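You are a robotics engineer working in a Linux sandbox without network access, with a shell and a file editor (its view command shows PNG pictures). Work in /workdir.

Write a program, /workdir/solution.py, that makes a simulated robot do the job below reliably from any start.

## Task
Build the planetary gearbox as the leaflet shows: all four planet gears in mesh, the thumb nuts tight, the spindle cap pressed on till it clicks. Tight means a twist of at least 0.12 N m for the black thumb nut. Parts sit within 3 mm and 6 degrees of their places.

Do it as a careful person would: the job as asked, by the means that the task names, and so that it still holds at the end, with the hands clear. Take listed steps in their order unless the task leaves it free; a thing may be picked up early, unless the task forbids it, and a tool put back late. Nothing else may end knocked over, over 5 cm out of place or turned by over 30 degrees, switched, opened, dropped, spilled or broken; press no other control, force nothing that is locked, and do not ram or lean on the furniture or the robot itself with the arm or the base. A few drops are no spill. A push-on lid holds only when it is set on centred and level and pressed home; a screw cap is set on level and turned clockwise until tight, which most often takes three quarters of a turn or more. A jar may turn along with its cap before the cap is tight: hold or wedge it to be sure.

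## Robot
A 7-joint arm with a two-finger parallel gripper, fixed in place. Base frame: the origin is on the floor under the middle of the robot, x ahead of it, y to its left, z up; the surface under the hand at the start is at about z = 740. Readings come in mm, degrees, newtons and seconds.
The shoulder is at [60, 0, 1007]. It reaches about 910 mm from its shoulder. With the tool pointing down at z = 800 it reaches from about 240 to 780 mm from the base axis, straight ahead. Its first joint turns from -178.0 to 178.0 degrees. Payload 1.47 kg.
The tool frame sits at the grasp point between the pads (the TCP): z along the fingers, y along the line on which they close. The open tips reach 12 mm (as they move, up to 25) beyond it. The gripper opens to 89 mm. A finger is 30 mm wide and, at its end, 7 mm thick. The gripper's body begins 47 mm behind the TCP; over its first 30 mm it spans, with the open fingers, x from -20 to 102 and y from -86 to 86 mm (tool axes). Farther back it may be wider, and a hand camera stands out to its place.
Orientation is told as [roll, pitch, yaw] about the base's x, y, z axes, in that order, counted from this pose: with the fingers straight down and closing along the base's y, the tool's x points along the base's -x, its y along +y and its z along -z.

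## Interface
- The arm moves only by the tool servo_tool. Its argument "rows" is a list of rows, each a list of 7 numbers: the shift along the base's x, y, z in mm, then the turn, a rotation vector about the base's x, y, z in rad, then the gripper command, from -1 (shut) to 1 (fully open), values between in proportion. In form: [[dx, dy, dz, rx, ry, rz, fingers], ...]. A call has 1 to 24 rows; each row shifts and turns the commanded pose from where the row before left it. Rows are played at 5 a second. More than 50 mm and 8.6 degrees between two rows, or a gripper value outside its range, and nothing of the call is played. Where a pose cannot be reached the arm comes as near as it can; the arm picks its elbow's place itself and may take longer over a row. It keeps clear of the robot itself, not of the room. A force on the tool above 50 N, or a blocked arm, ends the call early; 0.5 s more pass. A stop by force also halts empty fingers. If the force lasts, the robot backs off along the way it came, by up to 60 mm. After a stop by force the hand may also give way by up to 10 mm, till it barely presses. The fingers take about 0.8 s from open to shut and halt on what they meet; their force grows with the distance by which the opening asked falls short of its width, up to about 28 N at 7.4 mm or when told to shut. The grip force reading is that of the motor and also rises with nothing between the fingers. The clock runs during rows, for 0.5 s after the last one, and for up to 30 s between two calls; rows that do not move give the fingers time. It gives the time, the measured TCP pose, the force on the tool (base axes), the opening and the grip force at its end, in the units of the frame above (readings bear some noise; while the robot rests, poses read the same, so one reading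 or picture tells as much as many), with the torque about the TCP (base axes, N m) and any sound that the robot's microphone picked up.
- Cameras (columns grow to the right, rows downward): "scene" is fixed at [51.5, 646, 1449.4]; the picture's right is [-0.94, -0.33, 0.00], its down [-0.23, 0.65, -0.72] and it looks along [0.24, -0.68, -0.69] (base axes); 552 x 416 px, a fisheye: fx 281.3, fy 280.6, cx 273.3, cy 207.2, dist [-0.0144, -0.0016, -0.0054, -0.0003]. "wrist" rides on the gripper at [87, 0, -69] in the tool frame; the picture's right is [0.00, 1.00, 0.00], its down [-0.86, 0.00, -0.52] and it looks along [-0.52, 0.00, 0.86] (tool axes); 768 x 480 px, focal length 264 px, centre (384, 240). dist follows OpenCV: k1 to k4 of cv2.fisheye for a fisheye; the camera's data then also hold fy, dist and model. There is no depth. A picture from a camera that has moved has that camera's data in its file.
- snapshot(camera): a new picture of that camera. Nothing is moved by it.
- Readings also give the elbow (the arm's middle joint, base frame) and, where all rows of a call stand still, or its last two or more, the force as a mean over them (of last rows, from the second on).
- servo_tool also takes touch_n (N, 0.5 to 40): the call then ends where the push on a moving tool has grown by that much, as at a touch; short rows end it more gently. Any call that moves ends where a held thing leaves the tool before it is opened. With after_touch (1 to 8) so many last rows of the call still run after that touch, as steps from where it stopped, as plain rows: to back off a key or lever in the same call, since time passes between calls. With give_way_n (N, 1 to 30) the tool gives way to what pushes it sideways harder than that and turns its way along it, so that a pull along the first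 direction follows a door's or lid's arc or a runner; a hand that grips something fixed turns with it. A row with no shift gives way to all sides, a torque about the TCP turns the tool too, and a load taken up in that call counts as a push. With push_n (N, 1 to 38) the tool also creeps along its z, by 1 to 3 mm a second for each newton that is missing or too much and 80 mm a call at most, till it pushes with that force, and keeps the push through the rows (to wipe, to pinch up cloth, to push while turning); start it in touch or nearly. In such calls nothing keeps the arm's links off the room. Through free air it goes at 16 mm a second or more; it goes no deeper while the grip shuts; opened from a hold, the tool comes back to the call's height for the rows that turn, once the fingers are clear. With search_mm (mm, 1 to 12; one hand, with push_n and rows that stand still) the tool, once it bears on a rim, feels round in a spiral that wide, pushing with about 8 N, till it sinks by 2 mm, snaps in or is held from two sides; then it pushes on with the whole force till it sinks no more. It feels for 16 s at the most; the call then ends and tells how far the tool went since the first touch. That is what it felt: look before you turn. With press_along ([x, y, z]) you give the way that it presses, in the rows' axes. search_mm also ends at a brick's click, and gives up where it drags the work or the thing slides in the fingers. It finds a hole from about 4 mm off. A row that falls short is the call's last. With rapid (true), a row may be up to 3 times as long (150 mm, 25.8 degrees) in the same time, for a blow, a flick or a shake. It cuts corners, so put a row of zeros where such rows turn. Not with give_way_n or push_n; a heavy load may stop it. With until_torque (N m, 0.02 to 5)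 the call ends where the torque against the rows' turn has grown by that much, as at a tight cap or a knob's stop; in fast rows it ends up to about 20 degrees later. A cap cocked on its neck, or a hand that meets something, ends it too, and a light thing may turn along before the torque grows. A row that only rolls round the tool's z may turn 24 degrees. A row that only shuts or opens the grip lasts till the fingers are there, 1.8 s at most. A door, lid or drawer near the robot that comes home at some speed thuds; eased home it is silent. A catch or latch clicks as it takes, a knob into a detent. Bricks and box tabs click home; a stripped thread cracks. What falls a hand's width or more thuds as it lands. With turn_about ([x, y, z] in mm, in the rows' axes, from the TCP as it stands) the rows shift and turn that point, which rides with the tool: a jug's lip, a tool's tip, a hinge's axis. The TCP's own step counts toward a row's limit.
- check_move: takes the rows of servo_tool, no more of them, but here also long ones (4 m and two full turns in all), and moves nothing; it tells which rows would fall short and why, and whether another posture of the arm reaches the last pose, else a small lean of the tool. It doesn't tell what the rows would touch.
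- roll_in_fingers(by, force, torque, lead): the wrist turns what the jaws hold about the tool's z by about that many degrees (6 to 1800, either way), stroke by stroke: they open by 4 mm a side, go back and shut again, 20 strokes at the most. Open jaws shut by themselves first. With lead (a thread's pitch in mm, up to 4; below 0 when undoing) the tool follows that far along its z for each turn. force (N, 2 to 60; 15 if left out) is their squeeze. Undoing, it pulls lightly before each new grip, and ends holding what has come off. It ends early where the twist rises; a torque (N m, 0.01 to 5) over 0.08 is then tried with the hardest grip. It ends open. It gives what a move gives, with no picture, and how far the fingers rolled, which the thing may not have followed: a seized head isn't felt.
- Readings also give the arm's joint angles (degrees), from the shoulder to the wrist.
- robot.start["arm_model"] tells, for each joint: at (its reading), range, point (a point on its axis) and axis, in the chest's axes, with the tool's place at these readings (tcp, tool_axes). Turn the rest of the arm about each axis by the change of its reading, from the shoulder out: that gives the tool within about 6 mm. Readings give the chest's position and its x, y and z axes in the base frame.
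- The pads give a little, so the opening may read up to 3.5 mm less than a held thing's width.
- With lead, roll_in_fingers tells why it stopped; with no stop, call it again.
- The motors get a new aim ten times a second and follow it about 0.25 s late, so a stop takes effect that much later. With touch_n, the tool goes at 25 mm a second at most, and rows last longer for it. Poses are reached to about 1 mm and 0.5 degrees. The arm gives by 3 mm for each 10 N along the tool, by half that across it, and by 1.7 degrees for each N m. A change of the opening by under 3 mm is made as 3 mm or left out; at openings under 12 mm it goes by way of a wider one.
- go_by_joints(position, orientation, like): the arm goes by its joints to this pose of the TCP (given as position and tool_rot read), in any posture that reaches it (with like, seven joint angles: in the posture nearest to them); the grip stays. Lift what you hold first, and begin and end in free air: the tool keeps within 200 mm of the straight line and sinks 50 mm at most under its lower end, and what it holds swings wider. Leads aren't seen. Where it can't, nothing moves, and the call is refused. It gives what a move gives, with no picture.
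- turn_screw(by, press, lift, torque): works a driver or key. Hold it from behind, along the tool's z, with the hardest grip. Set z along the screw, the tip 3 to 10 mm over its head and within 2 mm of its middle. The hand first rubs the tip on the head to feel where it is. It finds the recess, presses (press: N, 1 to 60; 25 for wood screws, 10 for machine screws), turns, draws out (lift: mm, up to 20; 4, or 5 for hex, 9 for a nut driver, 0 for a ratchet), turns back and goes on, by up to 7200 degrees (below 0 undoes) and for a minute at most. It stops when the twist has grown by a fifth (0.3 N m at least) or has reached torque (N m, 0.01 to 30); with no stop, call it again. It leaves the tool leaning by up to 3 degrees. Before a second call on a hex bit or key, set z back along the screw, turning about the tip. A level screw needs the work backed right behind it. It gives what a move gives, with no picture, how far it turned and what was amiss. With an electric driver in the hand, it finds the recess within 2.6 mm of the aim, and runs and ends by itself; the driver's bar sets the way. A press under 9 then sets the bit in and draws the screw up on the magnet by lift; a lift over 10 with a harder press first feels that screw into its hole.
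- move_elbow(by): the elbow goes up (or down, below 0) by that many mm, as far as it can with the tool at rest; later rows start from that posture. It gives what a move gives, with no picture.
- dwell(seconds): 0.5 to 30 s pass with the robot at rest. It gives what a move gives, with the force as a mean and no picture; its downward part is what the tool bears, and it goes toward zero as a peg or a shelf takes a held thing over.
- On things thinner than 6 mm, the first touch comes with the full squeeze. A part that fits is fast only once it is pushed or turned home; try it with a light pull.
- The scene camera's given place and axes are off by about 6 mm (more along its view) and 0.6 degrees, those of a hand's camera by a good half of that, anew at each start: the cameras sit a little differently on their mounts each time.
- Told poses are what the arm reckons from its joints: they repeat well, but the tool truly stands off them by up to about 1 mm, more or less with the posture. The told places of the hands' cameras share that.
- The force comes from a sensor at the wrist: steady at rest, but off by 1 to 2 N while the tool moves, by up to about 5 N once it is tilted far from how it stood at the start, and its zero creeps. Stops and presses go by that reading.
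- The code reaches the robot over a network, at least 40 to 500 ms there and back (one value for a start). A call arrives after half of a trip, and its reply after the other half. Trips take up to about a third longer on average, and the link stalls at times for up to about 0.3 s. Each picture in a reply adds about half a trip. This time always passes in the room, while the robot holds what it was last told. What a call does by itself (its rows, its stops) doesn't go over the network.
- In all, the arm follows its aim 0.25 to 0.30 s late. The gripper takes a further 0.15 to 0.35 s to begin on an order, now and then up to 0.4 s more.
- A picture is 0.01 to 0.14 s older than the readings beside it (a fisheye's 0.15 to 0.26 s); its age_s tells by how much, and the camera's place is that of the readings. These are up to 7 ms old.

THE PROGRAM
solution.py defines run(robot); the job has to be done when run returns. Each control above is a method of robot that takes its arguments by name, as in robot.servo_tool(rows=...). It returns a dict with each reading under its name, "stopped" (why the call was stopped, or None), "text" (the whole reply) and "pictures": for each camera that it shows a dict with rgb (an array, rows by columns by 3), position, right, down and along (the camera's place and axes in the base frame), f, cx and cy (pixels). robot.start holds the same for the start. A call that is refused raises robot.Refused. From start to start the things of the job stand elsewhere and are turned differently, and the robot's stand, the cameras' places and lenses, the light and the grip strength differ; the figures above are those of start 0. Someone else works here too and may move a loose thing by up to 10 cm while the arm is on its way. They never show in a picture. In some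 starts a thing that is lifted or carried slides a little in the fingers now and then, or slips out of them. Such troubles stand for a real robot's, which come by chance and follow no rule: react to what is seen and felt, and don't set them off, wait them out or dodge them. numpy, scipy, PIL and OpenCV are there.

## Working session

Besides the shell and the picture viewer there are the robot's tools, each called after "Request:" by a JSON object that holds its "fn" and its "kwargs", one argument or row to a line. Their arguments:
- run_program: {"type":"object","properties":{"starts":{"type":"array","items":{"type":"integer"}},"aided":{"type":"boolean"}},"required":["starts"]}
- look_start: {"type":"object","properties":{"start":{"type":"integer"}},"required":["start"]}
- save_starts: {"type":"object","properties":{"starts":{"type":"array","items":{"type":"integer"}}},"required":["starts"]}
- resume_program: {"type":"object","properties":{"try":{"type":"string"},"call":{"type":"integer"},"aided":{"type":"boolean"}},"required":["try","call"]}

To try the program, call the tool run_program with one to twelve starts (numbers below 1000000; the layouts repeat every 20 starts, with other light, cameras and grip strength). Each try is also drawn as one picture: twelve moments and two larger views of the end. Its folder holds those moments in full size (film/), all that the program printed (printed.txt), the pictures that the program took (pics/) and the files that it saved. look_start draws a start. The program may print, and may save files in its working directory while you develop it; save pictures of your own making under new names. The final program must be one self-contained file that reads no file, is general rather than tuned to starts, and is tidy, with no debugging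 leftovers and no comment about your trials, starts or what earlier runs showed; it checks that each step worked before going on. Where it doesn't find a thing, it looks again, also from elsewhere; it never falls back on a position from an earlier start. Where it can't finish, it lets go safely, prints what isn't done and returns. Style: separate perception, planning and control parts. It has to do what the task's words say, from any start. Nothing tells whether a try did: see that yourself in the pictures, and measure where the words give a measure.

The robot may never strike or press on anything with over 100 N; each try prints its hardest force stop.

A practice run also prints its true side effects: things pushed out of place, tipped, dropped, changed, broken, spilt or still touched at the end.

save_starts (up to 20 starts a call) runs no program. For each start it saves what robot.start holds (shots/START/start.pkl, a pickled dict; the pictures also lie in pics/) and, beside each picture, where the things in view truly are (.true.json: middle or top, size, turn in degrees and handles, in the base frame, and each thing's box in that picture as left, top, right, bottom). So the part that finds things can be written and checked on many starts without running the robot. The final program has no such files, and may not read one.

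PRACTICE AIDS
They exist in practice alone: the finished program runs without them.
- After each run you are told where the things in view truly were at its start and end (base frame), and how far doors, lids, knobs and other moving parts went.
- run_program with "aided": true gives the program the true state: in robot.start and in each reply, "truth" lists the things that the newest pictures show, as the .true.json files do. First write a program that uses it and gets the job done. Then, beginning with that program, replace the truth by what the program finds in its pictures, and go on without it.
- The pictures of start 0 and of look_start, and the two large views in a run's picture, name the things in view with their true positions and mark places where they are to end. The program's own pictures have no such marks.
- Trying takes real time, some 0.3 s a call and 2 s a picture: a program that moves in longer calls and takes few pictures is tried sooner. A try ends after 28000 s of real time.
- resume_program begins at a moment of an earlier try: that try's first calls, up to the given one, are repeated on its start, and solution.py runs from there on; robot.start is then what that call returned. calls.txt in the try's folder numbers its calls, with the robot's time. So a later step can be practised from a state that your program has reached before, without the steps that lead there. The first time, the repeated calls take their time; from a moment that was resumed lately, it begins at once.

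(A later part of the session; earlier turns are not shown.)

```bash
cd /workdir && cat src/40_detect.py src/70_scout.py
```

```text
# =============================================================================
# Perception: finding things by colour and outline
# =============================================================================

PAINT = {"base": "slate", "bearing": "red", "carrier": "pale", "ring": "blue", "sun": "yellow", "planet": "orange",
         "bracket": "pale", "nut": "black", "crank": "red", "cap": "green"}


def over(value, limit, width):
    """A soft step from 0 to 1."""
    return np.clip((value - limit) / width + 0.5, 0, 1)


def log_colour(rgb):
    """Red and blue against green, and brightness."""
    logs = np.log(np.asarray(rgb, np.float32) + 4)
    return np.stack([logs[..., 0] - logs[..., 1], logs[..., 2] - logs[..., 1], logs[..., 1]], -1)


def table_tint(views):
    """Red and blue of the table, which is the least warm of the large areas in views from high up."""
    samples = np.vstack([log_colour(view.smooth[::4, ::4])[view.unmasked[::4, ::4] > 0] for view in views])
    samples = samples[samples[:, 2] > np.percentile(samples[:, 2], 55), :2]
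    warmth = samples[:, 0] - samples[:, 1]
    tint = np.median(samples[warmth < np.percentile(warmth, 30)], 0)
    for window in (0.06, 0.05, 0.04, 0.04):
        tint = np.median(samples[np.abs(samples - tint).max(1) < window], 0)
    return tint


def colours_at(view, pixels, tint):
    """The colours at some pixels against the table's, whose brightness changes with each picture's exposure."""
    samples = log_colour(view.smooth[::6, ::6])[view.unmasked[::6, ::6] > 0]
    grey = samples[np.abs(samples[:, :2] - tint).max(1) < 0.045, 2]
    light = np.percentile(grey, 75) if len(grey) > 0.08 * len(samples) else np.median(samples[:, 2]) - 0.2
    rgb = cv2.remap(view.smooth, pixels, None, cv2.INTER_LINEAR)
    colours = log_colour(rgb) - np.r_[tint, light].astype(np.float32)
    clipped = (rgb.max(-1) > 247) & (rgb[..., 1] > 170)  # overexposed wood and white get their colours back
    woody = clipped & (colours[..., 1] < np.interp(rgb[..., 1], (242, 253), (-0.17, -0.09))) & (rgb[..., 2] < 238)
    colours[clipped & ~woody, :2] = 0.09, -0.08
    colours[woody & (colours[..., 1] > -0.55) & (colours[..., 0] < 0.4), :2] = 0.22, -0.31
    return colours


def paint_share(colour, paint):
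    """How surely each colour, measured against the table's, is that paint."""
    red, blue, light = np.moveaxis(colour, -1, 0)
    warmth = red - blue
    return {
        "table": lambda: over(-np.abs(warmth), -0.06, 0.05) * over(-np.abs(red), -0.1, 0.05) * over(light, -0.5, 0.2),
        "wood": lambda: (over(warmth, 0.36, 0.1) * over(-warmth, -0.85, 0.1) * over(light, -0.35, 0.2)
                         * over(-np.abs(red - 0.415 * warmth), -0.045, 0.03)),
        "pale": lambda: over(warmth, 0.05, 0.04) * over(-warmth, -0.34, 0.1) * over(light, -0.65, 0.2),
        "slate": lambda: over(-np.abs(warmth), -0.2, 0.1) * over(-light, 0.3, 0.15),
        "black": lambda: over(-light, 0.55, 0.4) * over(-red, -0.45, 0.15) * over(red, -0.1, 0.1) * over(blue, -0.7, 0.2)
                         * over(-blue, -0.15, 0.1),
        "blue": lambda: over(blue, 0.17, 0.12),
        "green": lambda: over(-red, 0.08, 0.12) * over(-blue, 0.22, 0.15),
        "yellow": lambda: over(-blue, 0.7, 0.25) * over(red, 0.05, 0.1) * over(-red, -0.48, 0.1),
        "orange": lambda: over(red, 0.5, 0.15) * over(-blue - 0.4 * red, 0, 0.12),
        "red": lambda: over(red, 0.22, 0.15) * over(blue + 0.4 * red, 0, 0.1),
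    }[paint]()


def lookalikes(kind, things):
    """The things that bear the same paint as a part, the black knob of the crank included."""
    return [thing for thing in things if PAINT[thing.kind] == PAINT[kind] or (kind, thing.kind) == ("nut", "crank")]


def painted_points(kind):
    """The points of a part's surface that bear its paint."""
    points = SHAPES[kind].skin
    if kind == "bearing":
        return np.c_[circle(7.6), np.full(48, 7.0)]
    return points[points[:, 2] < {"base": 10, "crank": 8.5}.get(kind, np.inf)]


def blot(pixels, shape, gap):
    """A mask that covers the pixels and the gaps between them."""
    mask = np.zeros(shape, np.uint8)
    cells = np.round(pixels).astype(int)
    columns, rows = cells[np.all((cells >= 0) & (cells < shape[::-1]), axis=1)].T
    mask[rows, columns] = 1
    return cv2.morphologyEx(mask, cv2.MORPH_CLOSE, np.ones((gap, gap), np.uint8)).astype(np.float32)


def disc(diameter):
    return cv2.getStructuringElement(cv2.MORPH_ELLIPSE, (int(diameter) | 1,) * 2)


class Chart:
    """Pictures laid flat on a stretch of the table."""

    def __init__(self, views, low, high, cell, tint):
        self.views, self.cell, self.corner, self.tint = views, cell, np.array(low[:2], float), tint
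        self.grid = np.stack(np.meshgrid(np.arange(low[0], high[0], cell), np.arange(low[1], high[1], cell)), -1)
        self.layers = {}

    def layer(self, height):
        """Each view's colours on a level plane, and how well it sees them."""
        if height not in self.layers:
            points = np.dstack([self.grid, np.full(self.grid.shape[:2], height)])
            colours, weights = [], []
            for view in self.views:
                pixels = view.pixels(points).astype(np.float32)
                colours.append(colours_at(view, pixels, self.tint))
                rays = view.camera.p - points
                sharpness = rays[..., 2] / np.linalg.norm(rays, axis=2) ** 3
                exposed = np.where(view.smooth[..., 2] > 235, 0.2, 1).astype(np.float32)
                weights.append(cv2.remap(view.unmasked * exposed, pixels, None, cv2.INTER_NEAREST) * sharpness)
            self.layers[height] = np.array(colours), np.array(weights, np.float32)
        return self.layers[height]

    def share(self, paint, height):
        colours, weights = self.layer(height)
        return (paint_share(colours, paint) * weights).sum(0) / (weights.sum(0) + 1e-9)

    def patches(self, mask):
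        """The outlines of a mask's patches, the largest first."""
        outlines = cv2.findContours(mask.astype(np.uint8), cv2.RETR_EXTERNAL, cv2.CHAIN_APPROX_SIMPLE)[0]
        outlines = sorted(outlines, key=cv2.contourArea, reverse=True)
        return [(self.corner + outline[:, 0] * self.cell).astype(np.float32) for outline in outlines]

    def beside(self, outlines):
        """How far each cell lies from the nearest of some convex outlines."""
        mask = np.ones(self.grid.shape[:2], np.uint8)
        for outline in outlines:
            cv2.fillConvexPoly(mask, np.round((outline - self.corner) / self.cell).astype(np.int32), 0)
        return cv2.distanceTransform(mask, cv2.DIST_L2, 3).astype(float) * self.cell

    def boards(self):
        wood = (cv2.blur(self.share("wood", BOARD_Z), (3, 3)) > 0.5).astype(np.uint8)
        found = []
        for patch in self.patches(cv2.morphologyEx(wood, cv2.MORPH_OPEN, disc(10 / self.cell))):
            middle, size, angle = cv2.minAreaRect(patch)
            if 170 < min(size) and max(size) < 300 and cv2.contourArea(patch) > 0.6 * np.prod(size):
                found.append(cv2.boxPoints((middle, np.add(size, self.cell), angle)).astype(float))
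        return found

    def leaflet(self, boards):
        """The footprint of the leaflet, found by its front edge, or None."""
        colours, weights = self.layer(TABLE_Z)
        bare = (paint_share(colours, "table") * (weights > 0)).max(0)
        signs = (self.share("pale", TABLE_Z) * (1 - bare) - bare).astype(np.float32)
        middle, half = np.mean(boards, (0, 1)), int(250 / self.cell)
        behind = (self.grid - middle) @ unit(middle) > 50
        offsets = (np.indices((2 * half + 1,) * 2).T - half) * self.cell
        best, found = 0.35, None
        for facing in heading(middle) + np.arange(-60, 61, 2):
            depth, across = offsets @ towards(facing)[:2], np.abs(offsets @ towards(facing + 90)[:2])
            inside = (np.abs(depth - 25) < 25) & (across < LEAFLET_WIDTH / 2)
            around = (np.abs(depth - 10) < 40) & (across < LEAFLET_WIDTH / 2 + 30) & ~inside
            score = cv2.filter2D(signs, -1, (inside / inside.sum() - around / around.sum()) / 2) * behind
            if score.max() > best:
                best, front = score.max(), self.grid.reshape(-1, 2)[score.argmax()]
                found = front + (rectangle(LEAFLET_DEPTH, LEAFLET_WIDTH) + [LEAFLET_DEPTH / 2, 0]) @ turn(UP, -facing)[:2, :2]
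        return found

    def covered(self, things, height):
        """Where things cover a layer in any of the views."""
        mask = np.zeros(self.grid.shape[:2], np.float32)
        for thing in things:
            for view in self.views:
                rays = thing.skin - view.camera.p
                points = view.camera.p + rays * (height - view.camera.p[2]) / np.minimum(rays[:, 2:], -1)
                mask = np.maximum(mask, blot((points[:, :2] - self.corner) / self.cell, mask.shape, 5))
        return cv2.dilate(mask, disc(3))

    def sightings(self, kind, known, allowed):
        """Places where a patch has a part's paint and outline and is none of the known things, the likeliest first."""
        points = painted_points(kind)
        height = BOARD_Z + {"base": 0, "bearing": 14, "ring": 22, "sun": 14}.get(kind, 7)
        paint = self.share(PAINT[kind], height) * (1 - self.covered(lookalikes(kind, known), height))
        bare = np.minimum(self.share("table", height) + self.share("wood", height), 1)
        half = int((SHAPES[kind].radius + 20) / self.cell)
        score = 0
        for yaw in range(0, {"base": 90, "bracket": 120, "crank": 360}.get(kind, 1), 10):
            inside = blot(Pose.level((0, 0, 0), yaw)(points)[:, :2] / self.cell + half, (2 * half + 1,) * 2, 3)
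            around = cv2.dilate(inside, disc(32 / self.cell)) - cv2.dilate(inside, disc(10 / self.cell))
            fill, spill, free = (cv2.filter2D(image, -1, mask / mask.sum())
                                 for image, mask in ((paint, inside), (paint, around), (bare, around)))
            score = np.maximum(score, (fill - spill) * np.clip(1.5 * free, 0.5, 1))
        score = score * allowed
        peaks = (score > 0.17) & (score == ndimage.maximum_filter(score, int(2 * SHAPES[kind].radius / self.cell)))
        return self.grid[peaks][np.argsort(-score[peaks])]


# =============================================================================
# The job: looking round
# =============================================================================

class Scout:
    """Takes the camera to where it is needed and keeps what is known of the bench up to date."""

    SURE, LIKELY = 0.6, 0.46  # supports of a fit
    SLIDE = (1.3, 1.3, 2.2, 3.5, 3.5, 3.5)  # a held part that seems to have moved less than this has not slid

    def __init__(self, arm, planner, bench):
        self.arm, self.planner, self.bench = arm, planner, bench
        self.overviews, self.overview, self.tint = [], None, None

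    def survey(self):
        """Finds the boards and the leaflet from high up."""
        for bearings, lean in (((60, 20, -20, -60), 12), ((-40, 0, 40, 80), 32)):
            for bearing in bearings:
                self.arm.swing_to(self.planner.lookout(bearing, lean))
                self.overviews.append(self.arm.look())
            self.draw_overview()
            if len(self.bench.boards) >= 2:
                return
        if not self.bench.boards:
            raise Defeat("the boards with the parts were not found")

    def draw_overview(self):
        self.tint = table_tint(self.overviews)
        chart = Chart(self.overviews, (-200, -900), (1150, 1000), 4.0, self.tint)
        self.bench.boards = chart.boards()
        if self.bench.boards:
            self.bench.leaflet = chart.leaflet(self.bench.boards)
            area = self.bench.area
            self.overview = Chart(self.overviews, area.min(0) - 130, area.max(0) + 130, 2.0, self.tint)
            self.bench.boards = max(self.overview.boards(), self.bench.boards, key=len)

    def look_from(self, tool):
        self.arm.travel(tool, None if self.arm.held else FULL_OPENING)
        return self.arm.look()

    def close_up(self, spot, side=0.0, height=110.0):
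        """Two views of a spot, far enough apart to tell depths."""
        poses = [self.planner.viewpoint(spot, height, side, aside) for aside in (55, -55)]
        return [self.look_from(pose) for pose in sorted(poses, key=lambda pose: self.arm.pose.gap_to(pose)[0])]

    def neighbours(self, spot, skip=None):
        return [thing for thing in self.bench.things
                if thing is not skip and np.linalg.norm(thing.middle[:2] - spot[:2]) < thing.shape.radius + 90]

    def inspect(self, kind, spot):
        """The part of this kind at a spot, or None; where the views leave doubt, it looks from another side too."""
        others, best = self.neighbours(spot), None
        on_base = any(thing.kind == "base" and np.linalg.norm(thing.middle[:2] - spot[:2]) < 95 for thing in others)
        highest_foot = TABLE_Z + 75 if on_base and len(self.bench.built) > 1 else BOARD_Z + 9
        for side in (0, 70):
            found = locate(self.close_up(spot, side), kind, spot, others, self.tint, highest_foot)
            if found is None or any(np.linalg.norm(found.middle - thing.middle) < 9 for thing in others):
                break
            best = found if best is None or found.support > best.support else best
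            if not 0.36 < found.support < self.SURE:
                break
            spot = found.middle
        return best if best and best.support > self.LIKELY else None

    def charts(self, near):
        """Charts to seek a part in: the overview, unless it has moved since, then new ones from ever farther off."""
        if near is None:
            yield self.overview
            near = self.bench.loose[-1].middle if self.bench.loose else np.mean(self.bench.boards, (0, 1))
        for spot in self.planner.search_spots(near):
            view = self.look_from(self.planner.viewpoint(spot, 190))
            yield Chart([view], spot - 170, spot + 170, 1.5, self.tint)

    def find(self, kind, near=None):
        """A part of this kind that is not yet known; `near` is where it was lost."""
        checked, doubtful = [], []
        for count, chart in enumerate(self.charts(near)):
            distance = np.linalg.norm(chart.grid - self.planner.linkage.shoulder[:2], axis=2)
            allowed = (distance > 200) & (distance < 830) & (outside(self.bench.area, chart.grid) < 200)
            if self.bench.leaflet is not None:
                allowed &= chart.beside([self.bench.leaflet]) > 10
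            if near is None and self.bench.built:
                allowed &= chart.beside([self.bench.base.pose(self.bench.base.shape.corners[:4])[:, :2]]) > 2
            for spot in chart.sightings(kind, self.bench.things, allowed)[:2]:
                if all(np.linalg.norm(spot - other) > 12 for other in checked):
                    checked.append(spot)
                    found = self.inspect(kind, spot)
                    if found and found.support > self.SURE:
                        return found
                    doubtful += [found] if found else []
            if doubtful and count >= 8:
                break
        if doubtful:
            return best_of(doubtful)
        raise Defeat(f"a {kind} is nowhere to be seen")

    def find_base(self):
        """Finds the base, and from several views of it how the camera really sits on the hand."""
        base = self.find("base")
        self.bench.built = [base]
        turned = [self.planner.linkage.posed(base.pose([0, 0, 120]), side) @ Pose([-20, 0, 0]) for side in (-100, 0, 100)]
        views = self.close_up(base.middle) + [self.look_from(pose) for pose in turned]
        base = base.at(Pose.level([*base.pose.p[:2], TABLE_Z], base.pose.yaw))
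        for rounds in (LOOSE_FIT, WIDE_FIT, NEAR_FIT):
            level = Pose.level([*base.pose.p[:2], TABLE_Z], base.pose.yaw)
            base = fit(views, base, STANDING, rounds=rounds, prior=level, calibrate=True)
        self.bench.built = [flattened(best_turned(views, base, STANDING, ()), TABLE_Z)]
        self.draw_overview()

    def take_stock(self, kinds):
        """Finds the loose parts, the plainest to see first."""
        for kind in sorted(kinds, key=["bracket", "crank", "cap", "nut", "carrier", "ring", "sun", "planet", "bearing"].index):
            self.bench.loose.append(self.find(kind))
        self.bench.pedestals = [thing for thing in self.bench.loose if thing.kind == "bearing"]

    def refit(self, view, thing, spread, others, axes=np.eye(3)):
        """A thing fitted close to where it should be, or farther off if that fits clearly better."""
        near = fit([view], thing, spread, others, NEAR_FIT, axes=axes)
        if near.support > 0.62:
            return near
        wide = fit([view], thing, np.multiply(spread, np.where(np.array(spread) < 1, 1, 2.5)), others, axes=axes)
        return wide if wide.support > near.support + 0.03 else near

    def check_held(self, view):
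        """Measures how the part sits between the fingers; tells whether it is still as it was taken."""
        arm, tool, others = self.arm, view.tool, self.neighbours(view.tool.p)
        taken = arm.held.at(tool @ arm.taken)
        found = self.refit(view, taken, IN_HAND, others, tool.R)
        if found.support < self.LIKELY:
            slid = [taken.at(tool @ arm.taken.turned(turn([0, 1, 0], lean), 20 * UP).shifted(sag * UP))
                    for lean in (-20, 0, 20) for sag in (0, 5)]
            found = best_of([found] + [self.refit(view, start, IN_HAND, others, tool.R) for start in slid])
        change = arm.taken.step_to(tool.inverse() @ found.pose)
        firm = found.support < 0.38 or np.all(np.abs(np.r_[change[:3], np.degrees(change[3:])]) < self.SLIDE)
        if firm:
            found = fit([view], taken, FIRM, others, NEAR_FIT, axes=tool.R)
        arm.held = found.at(tool.inverse() @ found.pose)
        arm.taken = arm.taken if firm else arm.held.pose
        return firm

    def check_built(self, view):
        """Measures where the base stands and how the gears are turned; tells whether the base was in the view."""
        held = [self.arm.held.at(view.tool @ self.arm.held.pose)] if self.arm.held else []
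        base = self.refit(view, self.bench.base, SETTLED, self.bench.built[1:] + held)
        if base.support < self.LIKELY:
            return False
        self.bench.move_base(flattened(base, TABLE_Z))
        for index, thing in enumerate(self.bench.built):
            if thing.kind in ("carrier", "sun") and not self.bench.fitted("crank"):
                found = self.refit(view, thing, TURNING, [t for t in self.bench.built if t is not thing] + held)
                if found.support > 0.42:
                    self.bench.built[index] = flattened(found, thing.pose.p[2])
        return True

    def find_base_again(self):
        built, self.bench.built = self.bench.built, self.bench.built[1:]
        try:
            base = self.find("base", built[0].middle)
        finally:
            self.bench.built = built
        self.bench.move_base(flattened(base, TABLE_Z))
```

```bash
cd /workdir && cat src/50_plan.py
```

```text
# =============================================================================
# Planning: reach, clearance, routes and grips
# =============================================================================

class Linkage:
    """The arm's joints, to tell which tool poses it reaches with its elbow up."""

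    def __init__(self, start):
        model = start["arm_model"]
        chest = Pose(start["chest position"], np.transpose(start["chest axes"]))
        self.rest, self.limits = np.array(model["at"]), np.array(model["range"])
        self.points, self.axes = chest(model["point"]), unit(model["axis"]) @ chest.R.T
        self.tool = chest @ Pose(model["tcp"], Rotation.from_matrix(np.transpose(model["tool_axes"])).as_matrix())
        self.shoulder = self.points[1]

    def forward(self, joints):
        turns = Rotation.from_rotvec(self.axes * np.radians(joints - self.rest)[:, None]).as_matrix()
        moved, points, axes = Pose(), [], []
        for point, axis, rotation in zip(self.points, self.axes, turns):
            points.append(moved(point))
            axes.append(moved.R @ axis)
            moved = moved @ Pose(point - rotation @ point, rotation)
        return moved @ self.tool, np.array(points), np.array(axes)

    def bearing(self, point):
        return heading(point - self.shoulder)

    def distance(self, point):
        return np.linalg.norm((point - self.shoulder)[:2])

    def attitude(self, tool):
        """The tool's lean (a rotation vector) and the side of its camera, both seen from the shoulder."""
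        local = turn(UP, -self.bearing(tool.p)) @ tool.R
        lean = swing(-UP, local[:, 2])
        return turn_vector(lean), heading(lean.T @ local[:, 0])

    def posed(self, point, side, lean=(0, 0, 0)):
        return Pose(point, turn(UP, self.bearing(point)) @ Rotation.from_rotvec(lean).as_matrix() @ tool_down(side))

    def posture(self, tool):
        """The joint angles for this tool pose, or None if it is out of easy reach."""
        if np.linalg.norm(tool([0, 0, -247]) - self.shoulder) > 722:
            return None
        joints = np.array([self.bearing(tool.p), 10, 0, 100, 0, 80, -self.attitude(tool)[1]])
        free = [0, 1, 3, 4, 5, 6]
        for _ in range(40):
            reached, points, axes = self.forward(joints)
            error = reached.step_to(tool) * [1, 1, 1, 300, 300, 300]
            if np.linalg.norm(error) < 0.5:
                wrist = points[5] - self.shoulder
                inside = np.all((joints > self.limits[:, 0] + 12) & (joints < self.limits[:, 1] - 12))
                clear = np.linalg.norm(wrist[:2]) > 170 and points[5, 2] > BOARD_Z + 75
                return joints if inside and clear and np.linalg.norm(wrist) < 642 else None
            jacobian = np.c_[np.cross(axes, reached.p - points), 300 * axes][free].T
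            step = np.degrees(np.linalg.solve(jacobian.T @ jacobian + 100 * np.eye(6), jacobian.T @ error))
            joints[free] += step * min(1, 20 / np.abs(step).max())
        return None

    def within_reach(self, tool):
        """This pose, drawn in towards the shoulder as far as the arm's length demands."""
        outward = towards(self.bearing(tool.p))
        for _ in range(80):
            wrist = tool([0, 0, -247]) - self.shoulder
            across = wrist - tool.axis * (wrist @ tool.axis)
            if np.linalg.norm(wrist - 76 * unit(across)) < 643:
                break
            tool = tool.shifted(-2 * outward)
        return tool


class Relief:
    """How high things stand within `margin` of each spot of the table, and at least `floor`."""

    CELL, CELLS, CORNER = 4.0, 500, np.array([-700.0, -1000.0])

    def __init__(self, things, floor, margin):
        heights = np.full((self.CELLS, self.CELLS), floor, np.float32)
        for thing in things:
            np.maximum.at(heights, self.cells(thing.skin), thing.skin[:, 2])
        self.heights = cv2.dilate(heights, disc(2 * margin / self.CELL))

    def cells(self, points):
        return tuple(np.moveaxis(np.clip((points[..., :2] - self.CORNER) / self.CELL, 0, self.CELLS - 1).astype(int), -1, 0))

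    def at(self, points):
        return self.heights[self.cells(points)]


class Bench:
    """What is known to stand on the table."""

    LEAFLET_LEAN, LEAFLET_TOP = 0.3, TABLE_Z + LEAFLET_HEIGHT + 10

    def __init__(self):
        self.built, self.loose, self.boards, self.leaflet = [], [], [], None
        self.pedestals = []  # the bearing as it was first found, in place of the pedestal that it leaves behind

    @property
    def things(self):
        return self.built + self.loose

    @property
    def base(self):
        return self.built[0]

    @property
    def area(self):
        """An outline round the boards, with room for the second one if only one was found."""
        return hull(*self.boards) if len(self.boards) > 1 else circle(480, self.boards[0].mean(0))

    def move_base(self, base):
        """Takes the base, and all that is fitted to it, to a new pose."""
        change = base.pose @ self.base.pose.inverse()
        self.built = [thing.at(change @ thing.pose) for thing in self.built]

    def fitted(self, kind):
        return [thing for thing in self.built if thing.kind == kind]

    def ground(self, points, margin=0.0):
        height = np.full(np.shape(points)[:-1], TABLE_Z)
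        for board in self.boards:
            height[outside(board, points) < margin] = BOARD_Z
        return height

    def leaflet_gap(self, tool, opening):
        if self.leaflet is None:
            return np.inf
        corners = tool(box_corners(hand_boxes(opening)).reshape(-1, 3))
        gaps = outside(self.leaflet, corners) + self.LEAFLET_LEAN * (corners[:, 2] - TABLE_Z)
        return np.maximum(gaps, corners[:, 2] - self.LEAFLET_TOP).min()

    def clearance(self, tool, opening, skip=None):
        """The hand's least distance from anything, up to 6 mm; its bulky parts are given a margin."""
        fingers, bulk = finger_boxes(opening), np.vstack([PALM, CAMERA_HOUSING]) + [[-2], [2]]
        boxes = np.vstack([fingers, bulk])
        corners = tool(box_corners(boxes).reshape(-1, 3))
        tips = tool(np.linspace(*box_corners(fingers[::len(FINGER)])[:, [[1, 3], [5, 7]]].swapaxes(0, 1), 7))
        lowest = np.vstack([corners, tips.reshape(-1, 3)])
        least = min(6.0, self.leaflet_gap(tool, opening) - 8, (lowest[:, 2] - self.ground(lowest, 3)).min() + 1)
        local = tool.inverse()
        for thing in self.things:
            if thing is not skip and least > 0:
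                bound = np.hypot(thing.shape.radius, thing.shape.height / 2) + 6
                near = boxes[[box_distance(box[None], local(thing.middle[None]))[0] < bound for box in boxes]]
                points = thing.skin[thing.skin[:, 2] > corners[:, 2].min() - 6]
                if len(near) and len(points):
                    least = min(least, box_distance(near, local(points)).min())
        return least

    def safe_heights(self, tools, opening, held=None):
        """For each pose, the lowest height of the tool at which it passes over what stands near.

        A part is carried so low that it would just fall clear of the fingers, and not tumble; its far ends may sag.
        """
        points, floor, margin = box_points(hand_boxes(opening)), BOARD_Z + 34, 44
        gaps = np.full(len(points), 8.0 if held else 12.0)
        if held:
            points, margin = np.vstack([points, held.skin]), 16
            floor = BOARD_Z + max(tip_depth(opening) - held.skin[:, 2].min() - 5, 0)
            gaps = np.r_[gaps, 7 + 0.13 * np.linalg.norm(held.skin[:, :2], axis=1)]
        relief = Relief(self.things + self.pedestals, floor, margin)
        return np.array([(relief.at(tool(points)) + gaps - points @ tool.R[2]).max() for tool in tools])

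    def headroom(self, tool, opening, held=None):
        return max(self.safe_heights([tool], opening, held)[0] - tool.p[2], 0.0)

    def hazard(self, spots, radius):
        """How badly a round part would fare if it fell at these spots: on a step, or near the edge of the table."""
        steps = Relief(self.things + self.pedestals, BOARD_Z, radius + 20).at(spots) - BOARD_Z
        rims = np.any([np.abs(outside(board, spots)) < radius for board in self.boards], 0)
        return (0.25 + np.maximum(np.minimum(steps / 10, 1.5), rims)) * np.clip(outside(self.area, spots) / 40 + 3, 1, 5)


def clear_of_leaflet(bench, tool, opening):
    for _ in range(20):
        if bench.leaflet_gap(tool, opening) > 20:
            break
        tool = tool.shifted(8 * unit(np.r_[tool.p[:2] - bench.leaflet.mean(0), 0]))
    return tool


def safest_bend(linkage, bench, start, goal, radius):
    """The spot by way of which a round part is best carried from one spot to another."""
    middle = (start[:2] + goal[:2]) / 2
    bends = middle + 20 * (np.indices((17, 17)).reshape(2, -1).T - 8)
    reach = np.linalg.norm(bends - linkage.shoulder[:2], axis=1)
    bends = np.vstack([middle, bends[(outside(bench.area, bends) < -20) & (reach > 300) & (reach < 720)]])
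    risks = sum(bench.hazard(np.linspace(end[:2], bends, 40), radius).mean(0) * np.linalg.norm(bends - end[:2], axis=1)
                for end in (start, goal))
    return bends[risks.argmin()]


def route(linkage, bench, start, goal, opening, held=None):
    """Waypoints over everything on the table.

    The wrist never turns through its stop, and a leaning tool is set upright on the way, so that it cannot flip.
    """
    first, last = (np.r_[pose.p, np.degrees(lean), side] for pose in (start, goal) for lean, side in [linkage.attitude(pose)])
    upright, knots = np.array([1, 1, 1, 0, 0, 0, 1]), [first, last]
    carried = held is not None and np.linalg.norm((last - first)[:2]) > 40
    if np.linalg.norm(last - first) > 40:
        knots = [first, *(knot * upright for knot in knots if np.linalg.norm(knot[3:6]) > 14), last]
    if carried and held.shape.radius < 20:
        bend = np.r_[safest_bend(linkage, bench, first, last, held.shape.radius), ((first + last) / 2 * upright)[2:]]
        knots.insert(1 + (np.linalg.norm(first[3:6]) > 14), bend)
    way = [start]
    for first, last in zip(knots, knots[1:]):
        change = last - first
        count = int(max(np.linalg.norm(change[:3]) / (16 if held else 40), np.linalg.norm(change[3:]) / 7.5)) + 1
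        for share in np.arange(1, count + 1) / count:
            point, lean, side = np.split(first + share * change, [3, 6])
            if share < 1:
                point = point + towards(linkage.bearing(point)) * max(0, 250 - linkage.distance(point))
            way.append(linkage.posed(point, side[0], np.radians(lean)))
    heights = ndimage.maximum_filter1d(bench.safe_heights(way, opening, held), 3)
    if not carried:
        heights = np.maximum(heights, [pose.p[2] for pose in way])
    way = [linkage.within_reach(Pose([*pose.p[:2], height], pose.R)) for pose, height in zip(way, heights)]
    return [way[0], *(clear_of_leaflet(bench, pose, opening) for pose in way[1:-1]), way[-1], goal]


class Handle:
    """A place to take a part: its middle, its width and top, and the height that the fingertips stay above."""

    def __init__(self, width, floor, top, centre=(0, 0), sides=range(0, 360, 15), offsets=(0, 4, -4), cost=0.0):
        self.width, self.floor, self.top, self.centre = width, floor, top, np.r_[centre[:2], 0.0]
        self.sides, self.offsets, self.cost = sides, offsets, cost


class Grip:
    """The tool's pose in the frame of a part, and the width between the pads."""

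    SLACK = 9.0

    def __init__(self, pose, width, cost):
        self.pose, self.width, self.cost = pose, width, cost

    @property
    def opening(self):
        return self.width + self.SLACK


HANDLES = {
    "bearing": [Handle(21.6, 1.2, 7, offsets=(0,))],
    "carrier": [Handle(60, 0.8, 6, offsets=(0, 6, -6))],
    "ring": [handle for stud in STUDS for handle in (
        Handle(17, 14, 38.6, stud, [heading(-stud)], (-9,)),
        Handle(17, 28, 38.6, stud, [heading(stud) + 90, heading(stud) - 90], (0,), cost=1.5),
        Handle(17, 14, 38.6, stud, [heading(stud)], (9,), cost=2.5))],
    "sun": [Handle(18, 20.5, 33.8)],
    "planet": [Handle(13.8, 15, 22.7, offsets=(0, 3, -3, 6, -6))],
    "bracket": [handle for stud in STUDS for handle in (
        Handle(19.2, 1.2, 7.5, 35 * unit(stud), [heading(-stud)], (0,)),
        Handle(19.2, 1.2, 7.5, 35 * unit(stud), [heading(stud)], (0,), cost=2),
        Handle(19.2, 1.2, 7.5, 50 * unit(stud), [heading(-stud)], (0,), cost=2))],
    "nut": [Handle(24.3, 4, 14, offsets=(0, 5, -5)), Handle(24.3, 7.5, 14, offsets=(0, 5, -5), cost=0.5)],
    "crank": [Handle(26, 1.2, 8, sides=(0, 180), offsets=(0, 6, -6)), Handle(15, 11, 30, (30, 0), cost=12)],
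    "cap": [Handle(17.9, 4, 13)],
}
WAISTS = {"planet": [(27.6, 7)], "sun": [(18, 25), (18, 31), (27.6, 7)], "nut": [(24.3, 9.7), (24.3, 6)], "cap": [(17.9, 7)],
          "bearing": [(21.6, 3.5)], "carrier": [(60, 3)]}  # (width, height) of where a round part may be taken askew
STEADY = {"planet": 40, "sun": 25, "nut": 15, "cap": 25, "bearing": 40, "carrier": 40}  # it falls back upright from this tilt


def upright_grips(kind):
    """Grips with the tool along the part's axis, or leaning a little."""
    for handle in HANDLES[kind]:
        for side in handle.sides:
            for lean in (0, 6, -6, 12, -12):
                axes = tool_down(side) @ turn([0, 1, 0], lean)
                for offset in handle.offsets:
                    bite = handle.floor + 15 * abs(axes[2, 0]) - offset * axes[2, 0]
                    if handle.top - bite > 3.3:
                        point = handle.centre + bite * UP + axes @ [offset, 0, -tip_depth(handle.width)]
                        yield Grip(Pose(point, axes), handle.width, handle.cost + abs(lean) / 3 + abs(offset) / 15)


def widest_between_pads(shape, tool, width):
    """The width of what comes between the pads when they shut on a part, all in the part's frame."""
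    x, y, z = tool.inverse()(shape.skin).T
    return 2 * np.abs(y[(np.abs(x) < 16) & (z < tip_depth(width) + 1)]).max(initial=0)


def askew_grips(part):
    """Grips across the waist of a round part, with the tool within about 30 degrees of straight down."""
    down = part.pose.R.T @ -UP
    sides = [Pose.level((0, 0, 0), side) for side in heading(down) + np.arange(0, 360, 15)]
    for (width, height), lean in product(WAISTS.get(part.kind, ()), range(-175, 181, 5)):
        axes = tool_down(0) @ turn([0, 1, 0], lean)
        upright = [side for side in sides if side(axes[:, 2]) @ down > 0.85]
        for offset, bite in ((0, 9), (0, 6), (5, 6), (-5, 6), (9, 5), (-9, 5), (0, 3)) if upright else ():
            pose = Pose(height * UP + axes @ [offset, 0, bite - tip_depth(width)], axes)
            if widest_between_pads(part.shape, pose, width) < width + 1.4:
                for side in upright:
                    yield Grip(side @ pose, width, 1 + abs(offset) / 9 + 4 * abs(side(axes[:, 1]) @ down) + 4 * (bite < 5))


class Planner:
    """Chooses where to look from, how to take a part and how to put it down."""

    LYING_COST = 25.0

    def __init__(self, linkage, bench):
        self.linkage, self.bench = linkage, bench
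        self.failed = []  # tool poses at which a part could not be taken

    def lookout(self, bearing, lean):
        """A tool pose high over the table, leaning outwards."""
        point = np.r_[self.linkage.shoulder[:2], TABLE_Z + 350] + 480 * towards(bearing)
        return self.linkage.posed(point, 0, np.radians([0, -lean, 0]))

    def viewpoint(self, spot, height, side=0.0, aside=0.0):
        """A tool pose from which the camera sees a spot from above, clear of the fingers."""
        tool = self.linkage.posed(np.r_[spot[:2], TABLE_Z + height], side) @ Pose([-25, aside, 0])
        tool = tool.shifted(self.bench.headroom(tool, FULL_OPENING) * UP)
        return self.linkage.within_reach(clear_of_leaflet(self.bench, tool, FULL_OPENING))

    def search_spots(self, near):
        """Spots that cover the boards and the table round them, beginning at `near`."""
        spots = near[:2] + 150 * (np.indices((13, 13)).reshape(2, -1).T - 6)
        spots = [spot for spot in spots[outside(self.bench.area, spots) < 130]
                 if 250 < self.linkage.distance(np.r_[spot, 0]) < 780]
        return [near[:2], *sorted(spots, key=lambda spot: np.linalg.norm(spot - near[:2]) or np.inf)]

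    def strain(self, tool):
        """A cost for wrist angles far from the middle of their range."""
        lean, side = self.linkage.attitude(tool)
        lean = np.degrees(np.linalg.norm(lean))
        return (side / 100) ** 2 + (lean / 35) ** 2 if abs(side) < 155 and lean < 66 else np.inf

    def reaches(self, tool):
        """Whether the arm gets there with its wrist clear of everything."""
        joints = self.linkage.posture(tool)
        if joints is None:
            return False
        wrist = self.linkage.forward(joints)[1][5]
        return all(np.linalg.norm(thing.middle - wrist) > 75 + thing.shape.radius for thing in self.bench.things)

    def tightness(self, tool, openings, retreat, skip=None):
        """A cost for a tight fit of the hand; infinite if it would touch something or is out of reach."""
        least = np.inf
        for pose, opening in [(tool, opening) for opening in openings] + [(tool.shifted(retreat / 2), openings[0])]:
            least = min(least, self.bench.clearance(pose, opening, skip))
            if least < 0.4:
                return np.inf
        return 6 / least - 1 if self.reaches(tool) and self.reaches(tool.shifted(retreat)) else np.inf

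    def best_grip(self, part, grips, onward, hope=lambda grip: 0.0):
        """The cheapest grip, or None; `onward` gives the cost of putting the part down, which is at least `hope`."""
        def first_cost(grip):
            tool = part.pose @ grip.pose
            repeated = sum(shift < 40 and angle < 25 for shift, angle in map(tool.gap_to, self.failed))
            return grip.cost + self.strain(tool) + 8 * repeated

        best, least = None, 60.0
        for bound, cost, grip in sorted(((cost + hope(grip), cost, grip) for grip in grips for cost in [first_cost(grip)]),
                                        key=lambda entry: entry[0]):
            if bound >= least:
                break
            tool = part.pose @ grip.pose
            if best is None or cost + onward(grip) < least:
                cost += self.tightness(tool, (grip.opening, grip.width), -30 * tool.axis, part)
                if cost < least and cost + onward(grip) < least:
                    best, least = grip, cost + onward(grip)
        return best

    def seating(self, grip, seats, rise, known):
        """(cost, seat) for the best of a part's seats with this grip; `known` keeps what was worked out before."""
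        best = np.inf, None
        for seat in seats:
            tool = seat @ grip.pose
            key = (grip.width, *np.round(np.r_[tool.p * 3, tool.R[:, 0] * 50, tool.axis * 50]).astype(int))
            if key not in known:
                known[key] = self.strain(tool), None
            strain, tightness = known[key]
            if strain < best[0]:
                if tightness is None:
                    tightness = self.tightness(tool, (grip.width + 7, grip.width), rise * UP)
                    known[key] = strain, tightness
                best = min(best, (strain + tightness, seat), key=lambda entry: entry[0])
        return best

    def direct_grip(self, part, seats, rise):
        """The best grip for taking a part straight to its seat, or None."""
        known = {}
        return self.best_grip(part, upright_grips(part.kind), lambda grip: self.seating(grip, seats, rise, known)[0])

    def free_spots(self, part):
        """Places on the boards with room to set a part down, the best first."""
        shares = np.indices((11, 11)).reshape(2, -1).T / 10
        spots = np.vstack([b[0] + shares @ [b[1] - b[0], b[3] - b[0]] for b in self.bench.boards])
        spots = spots[np.min([outside(board, spots) for board in self.bench.boards], 0) < -part.shape.radius - 15]
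        room = np.min([np.linalg.norm(spots - thing.middle[:2], axis=1) - thing.shape.radius
                       for thing in self.bench.things + self.bench.pedestals if thing is not part], 0) - part.shape.radius
        cost = (0.15 * np.abs(np.linalg.norm(spots - self.linkage.shoulder[:2], axis=1) - 520)
                + 0.03 * np.linalg.norm(spots - part.middle[:2], axis=1) - np.minimum(room, 60))
        chosen = []
        for spot in spots[room > 8][np.argsort(cost[room > 8])]:
            if all(np.linalg.norm(spot - other[:2]) > 50 for other in chosen):
                chosen.append(np.r_[spot, BOARD_Z])
        return chosen[:5]

    def stances(self, part, grip):
        """(cost, pose over the origin) to release a part in: so that it comes to stand, or else to lie on its side."""
        steady, lean = STEADY.get(part.kind, 5), angle_between(grip.pose.axis, -UP)
        tips = [(3 * (tip / steady) ** 2, tip) for tip in range(0, steady + 1, 5)]
        tips += [(self.LYING_COST, tip) for tip in (90, 100) if part.pose.tilt > 115]
        options = [(cost + ((lean - tip) / 35) ** 2, turn(np.cross(grip.pose.axis, -UP), tip))
                   for cost, tip in tips if 0 <= lean - tip + 1e-6 < 66]
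        for cost, rotation in options + [(self.LYING_COST, part.pose.R)] * int(40 < part.pose.tilt <= 115):
            pose = Pose(-rotation @ [0, 0, part.shape.height / 2], rotation)
            foot = part.at(pose).foot
            drop = max(0, foot + 1.5 - (pose @ grip.pose)(box_corners(hand_boxes(grip.width)))[..., 2].min())
            if drop < 8:
                yield cost + drop / 2, pose.shifted((drop - foot) * UP)

    def resting(self, part, grip, spots):
        """(cost, pose) for setting a part down on a free spot with this grip."""
        options = []
        for cost, stance in sorted(self.stances(part, grip), key=lambda entry: entry[0])[:3]:
            for rank, spot in enumerate(spots):
                for yaw in range(0, 360, 30):
                    pose = Pose.level(spot, yaw) @ stance
                    askance = abs(wrap(heading(pose.axis) - self.linkage.bearing(spot))) / 20 * (cost >= self.LYING_COST)
                    options.append((cost + rank / 4 + askance + self.strain(pose @ grip.pose) / 2, pose))
        for cost, pose in sorted(options, key=lambda entry: entry[0])[:60]:
            tool = pose @ grip.pose
            if cost < np.inf and self.tightness(tool, (grip.opening, grip.width), -30 * tool.axis, part) < 6:
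                return cost, pose
        return np.inf, None

    def as_held(self, part, grip):
        """A pose on a free spot in which the tool points straight down, however the part sits in it."""
        spot = self.free_spots(part)[0]
        tool = self.linkage.posed(spot, 0)
        lowest = min(part.at(tool @ grip.pose.inverse()).foot, BOARD_Z - tip_depth(grip.width) - 1.5)
        return tool.shifted((BOARD_Z - lowest) * UP) @ grip.pose.inverse()

    def restaging_grip(self, part):
        """The best grip for setting a part down upright or handier, or None."""
        spots, hopes, costs = self.free_spots(part), {}, {}

        def family(grip):
            """Grips that differ only by a turn about the part's axis are put down alike."""
            return grip.width, *np.round(np.r_[grip.pose.R[2] * 50, grip.pose.inverse().p]).astype(int)

        def hope(grip):
            if family(grip) not in hopes:
                hopes[family(grip)] = min((cost for cost, _ in self.stances(part, grip)), default=np.inf)
            return hopes[family(grip)]

        def onward(grip):
            if family(grip) not in costs:
                costs[family(grip)] = self.resting(part, grip, spots)[0]
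            return costs[family(grip)]

        return self.best_grip(part, [*upright_grips(part.kind), *askew_grips(part)], onward, hope)
```

```bash
cd /workdir && cat src/60_arm.py; cat tmp/ed.py build.py
```

```text
# =============================================================================
# Control
# =============================================================================

class Setback(Exception):
    """A step did not work, but may if it is tried again."""


class Defeat(Exception):
    """The job cannot go on."""


class Arm:
    """Moves the tool and the fingers, and takes pictures."""

    TOOL_AT_ZERO = np.diag([-1.0, 1.0, -1.0])
    STILL = np.zeros(6)

    def __init__(self, robot, linkage, bench):
        self.robot, self.linkage, self.bench = robot, linkage, bench
        self.reading, self.mount = robot.start, Mount()
        self.pose = self.measured  # where the tool was last sent or seen, which is steadier than a reading
        self.fingers, self.clicked = 1.0, False
        self.held, self.held_width = None, 0.0  # the part between the fingers, at its pose in the tool's frame
        self.taken = Pose()  # that pose when the part was taken or last slid

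    @property
    def measured(self):
        axes = Rotation.from_euler("xyz", self.reading["tool_rot"], degrees=True).as_matrix()
        return Pose(self.reading["position"], axes @ self.TOOL_AT_ZERO)

    @property
    def side(self):
        return self.linkage.attitude(self.pose)[1]

    @property
    def twist(self):
        return self.reading["torque"][2]

    @property
    def opening(self):
        return self.reading["grip_width"]

    @property
    def stop(self):
        return self.reading.get("stopped") or ""

    def call(self, control, goal=None, **arguments):
        """Runs a control of the robot that should leave the tool at `goal`; tells whether it ran to its end."""
        try:
            self.reading = getattr(self.robot, control)(**arguments)
        except self.robot.Refused as refusal:
            raise Setback(f"the robot refused a move ({refusal})") from None
        self.pose = goal if goal and not self.stop and self.is_at(goal) else self.measured
        self.clicked |= any(sound in str(self.reading.get("heard")) for sound in ("snap", "click"))
        if self.held and self.opening < self.held_width - 5:
            raise Setback(f"the {self.held.kind} slipped out of the fingers")
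        return not self.stop

    def play(self, steps, **options):
        for first in range(0, len(steps), 24):
            batch = steps[first:first + 24]
            rows = [[*map(float, step), self.fingers] for step in batch]
            if not self.call("servo_tool", reduce(Pose.nudged, batch, self.pose), rows=rows, **options):
                return False
        return True

    def follow(self, way, stride=45.0, rest=1, **options):
        """Goes through the waypoints in straight lines; tells whether nothing stopped it."""
        steps = []
        for start, goal in zip([self.pose, *way], way):
            shift, angle = start.gap_to(goal)
            count = int(max(shift / stride, angle / 8.4)) + 1
            if shift > 0.05 or angle > 0.02:
                steps += [start.step_to(goal) / count] * count
        return self.play(steps + [self.STILL] * rest, **options)

    def is_at(self, goal):
        shift, angle = self.measured.gap_to(goal)
        return shift < 5 and angle < 2.5

    def travel(self, goal, opening=None):
        """Goes to a pose by a route over the things on the table, setting the fingers on the way."""
        if opening is not None:
            self.fingers = self.command(opening)
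        for _ in range(2):
            way = route(self.linkage, self.bench, self.pose, goal, self.opening, self.held)
            self.follow(way, 21 if self.held else 45, rest=2)
            if self.is_at(goal):
                return
            self.play([self.STILL] * 3)
            self.regain_posture()
        raise Setback("the arm did not get where it was sent")

    def swing_to(self, goal):
        """Goes to a pose high over the table by the joints, into the posture with the elbow up."""
        orientation = Rotation.from_matrix(goal.R @ self.TOOL_AT_ZERO).as_euler("xyz", degrees=True)
        posture = self.linkage.posture(goal)
        self.call("go_by_joints", position=goal.p.tolist(), orientation=orientation.tolist(),
                  **({} if posture is None else {"like": posture.tolist()}))

    def regain_posture(self):
        """Goes up and into the usual posture, with the tool pointing down."""
        high = np.r_[self.linkage.shoulder[:2], TABLE_Z + 340] + 430 * towards(self.linkage.bearing(self.pose.p))
        self.rise(80)
        self.follow([self.linkage.within_reach(Pose(high, self.pose.R))])
        self.swing_to(self.linkage.posed(high, 0))

    def feel(self, goal, force, stride=5.0):
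        """Goes slowly towards a pose; tells whether it got there without a touch of that force."""
        return self.follow([goal], stride, touch_n=force)

    def spiral(self, force, width):
        """Feels round for a hole while pressing down."""
        self.play([self.STILL] * 3, push_n=force, search_mm=width, press_along=[0, 0, -1])
        self.pose = self.measured

    def rise(self, height):
        return self.follow([self.linkage.within_reach(self.pose.shifted(height * UP))], 20)

    def lift_clear(self):
        """Rises straight up until the hand, and what it holds, is above everything near."""
        self.rise(max(self.bench.headroom(self.pose, self.opening, self.held), 5))

    def roll(self, angle, step, advance=0.0, **options):
        """Rolls about the tool's axis (clockwise from behind) in rows of at most `step`, advancing along it."""
        count = int(np.ceil(abs(angle) / step))
        axis = self.pose.axis
        return self.play([np.r_[advance * axis, np.radians(angle) * axis] / count] * count, **options)

    @staticmethod
    def command(opening):
        return float(np.clip(2 * opening / FULL_OPENING - 1, -1, 1))

    def open_to(self, opening):
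        self.held, self.fingers = None, self.command(opening)
        self.play([self.STILL] * 2)

    def close_on(self, width):
        """Grips with the full force; tells whether the fingers met something of about that width."""
        self.open_to(width - 12 if width > 30 else 0)
        self.held_width = self.opening
        return -3.5 < self.opening - width < 3

    def look(self):
        picture = self.robot.snapshot(camera="wrist")["pictures"]["wrist"]
        self.mount.learn(self.measured, camera_pose(picture))
        view = View(picture, self.mount, self.opening)
        self.pose = view.tool
        return view
def sub(path, old, new):
    s=open(path).read(); assert s.count(old)==1,(path,old,s.count(old)); open(path,'w').write(s.replace(old,new))
def between(path, a, b, new):
    s=open(path).read(); i=s.index(a); j=s.index(b,i) if b else len(s); open(path,'w').write(s[:i]+new+s[j:])
D,P,A,S,J=['/workdir/src/'+n+'.py' for n in ('40_detect','50_plan','60_arm','70_scout','80_job')]
"""python build.py [dev files...]  -> solution.py"""
import glob,sys
src=''.join(open(f).read() for f in sorted(glob.glob('/workdir/src/*.py')))
for f in sys.argv[1:]: src+='\n\n'+open(f'/workdir/dev/{f}.py').read()
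open('/workdir/solution.py','w').write(src); compile(src,'solution.py','exec'); print(len(src.splitlines()),'lines')
```

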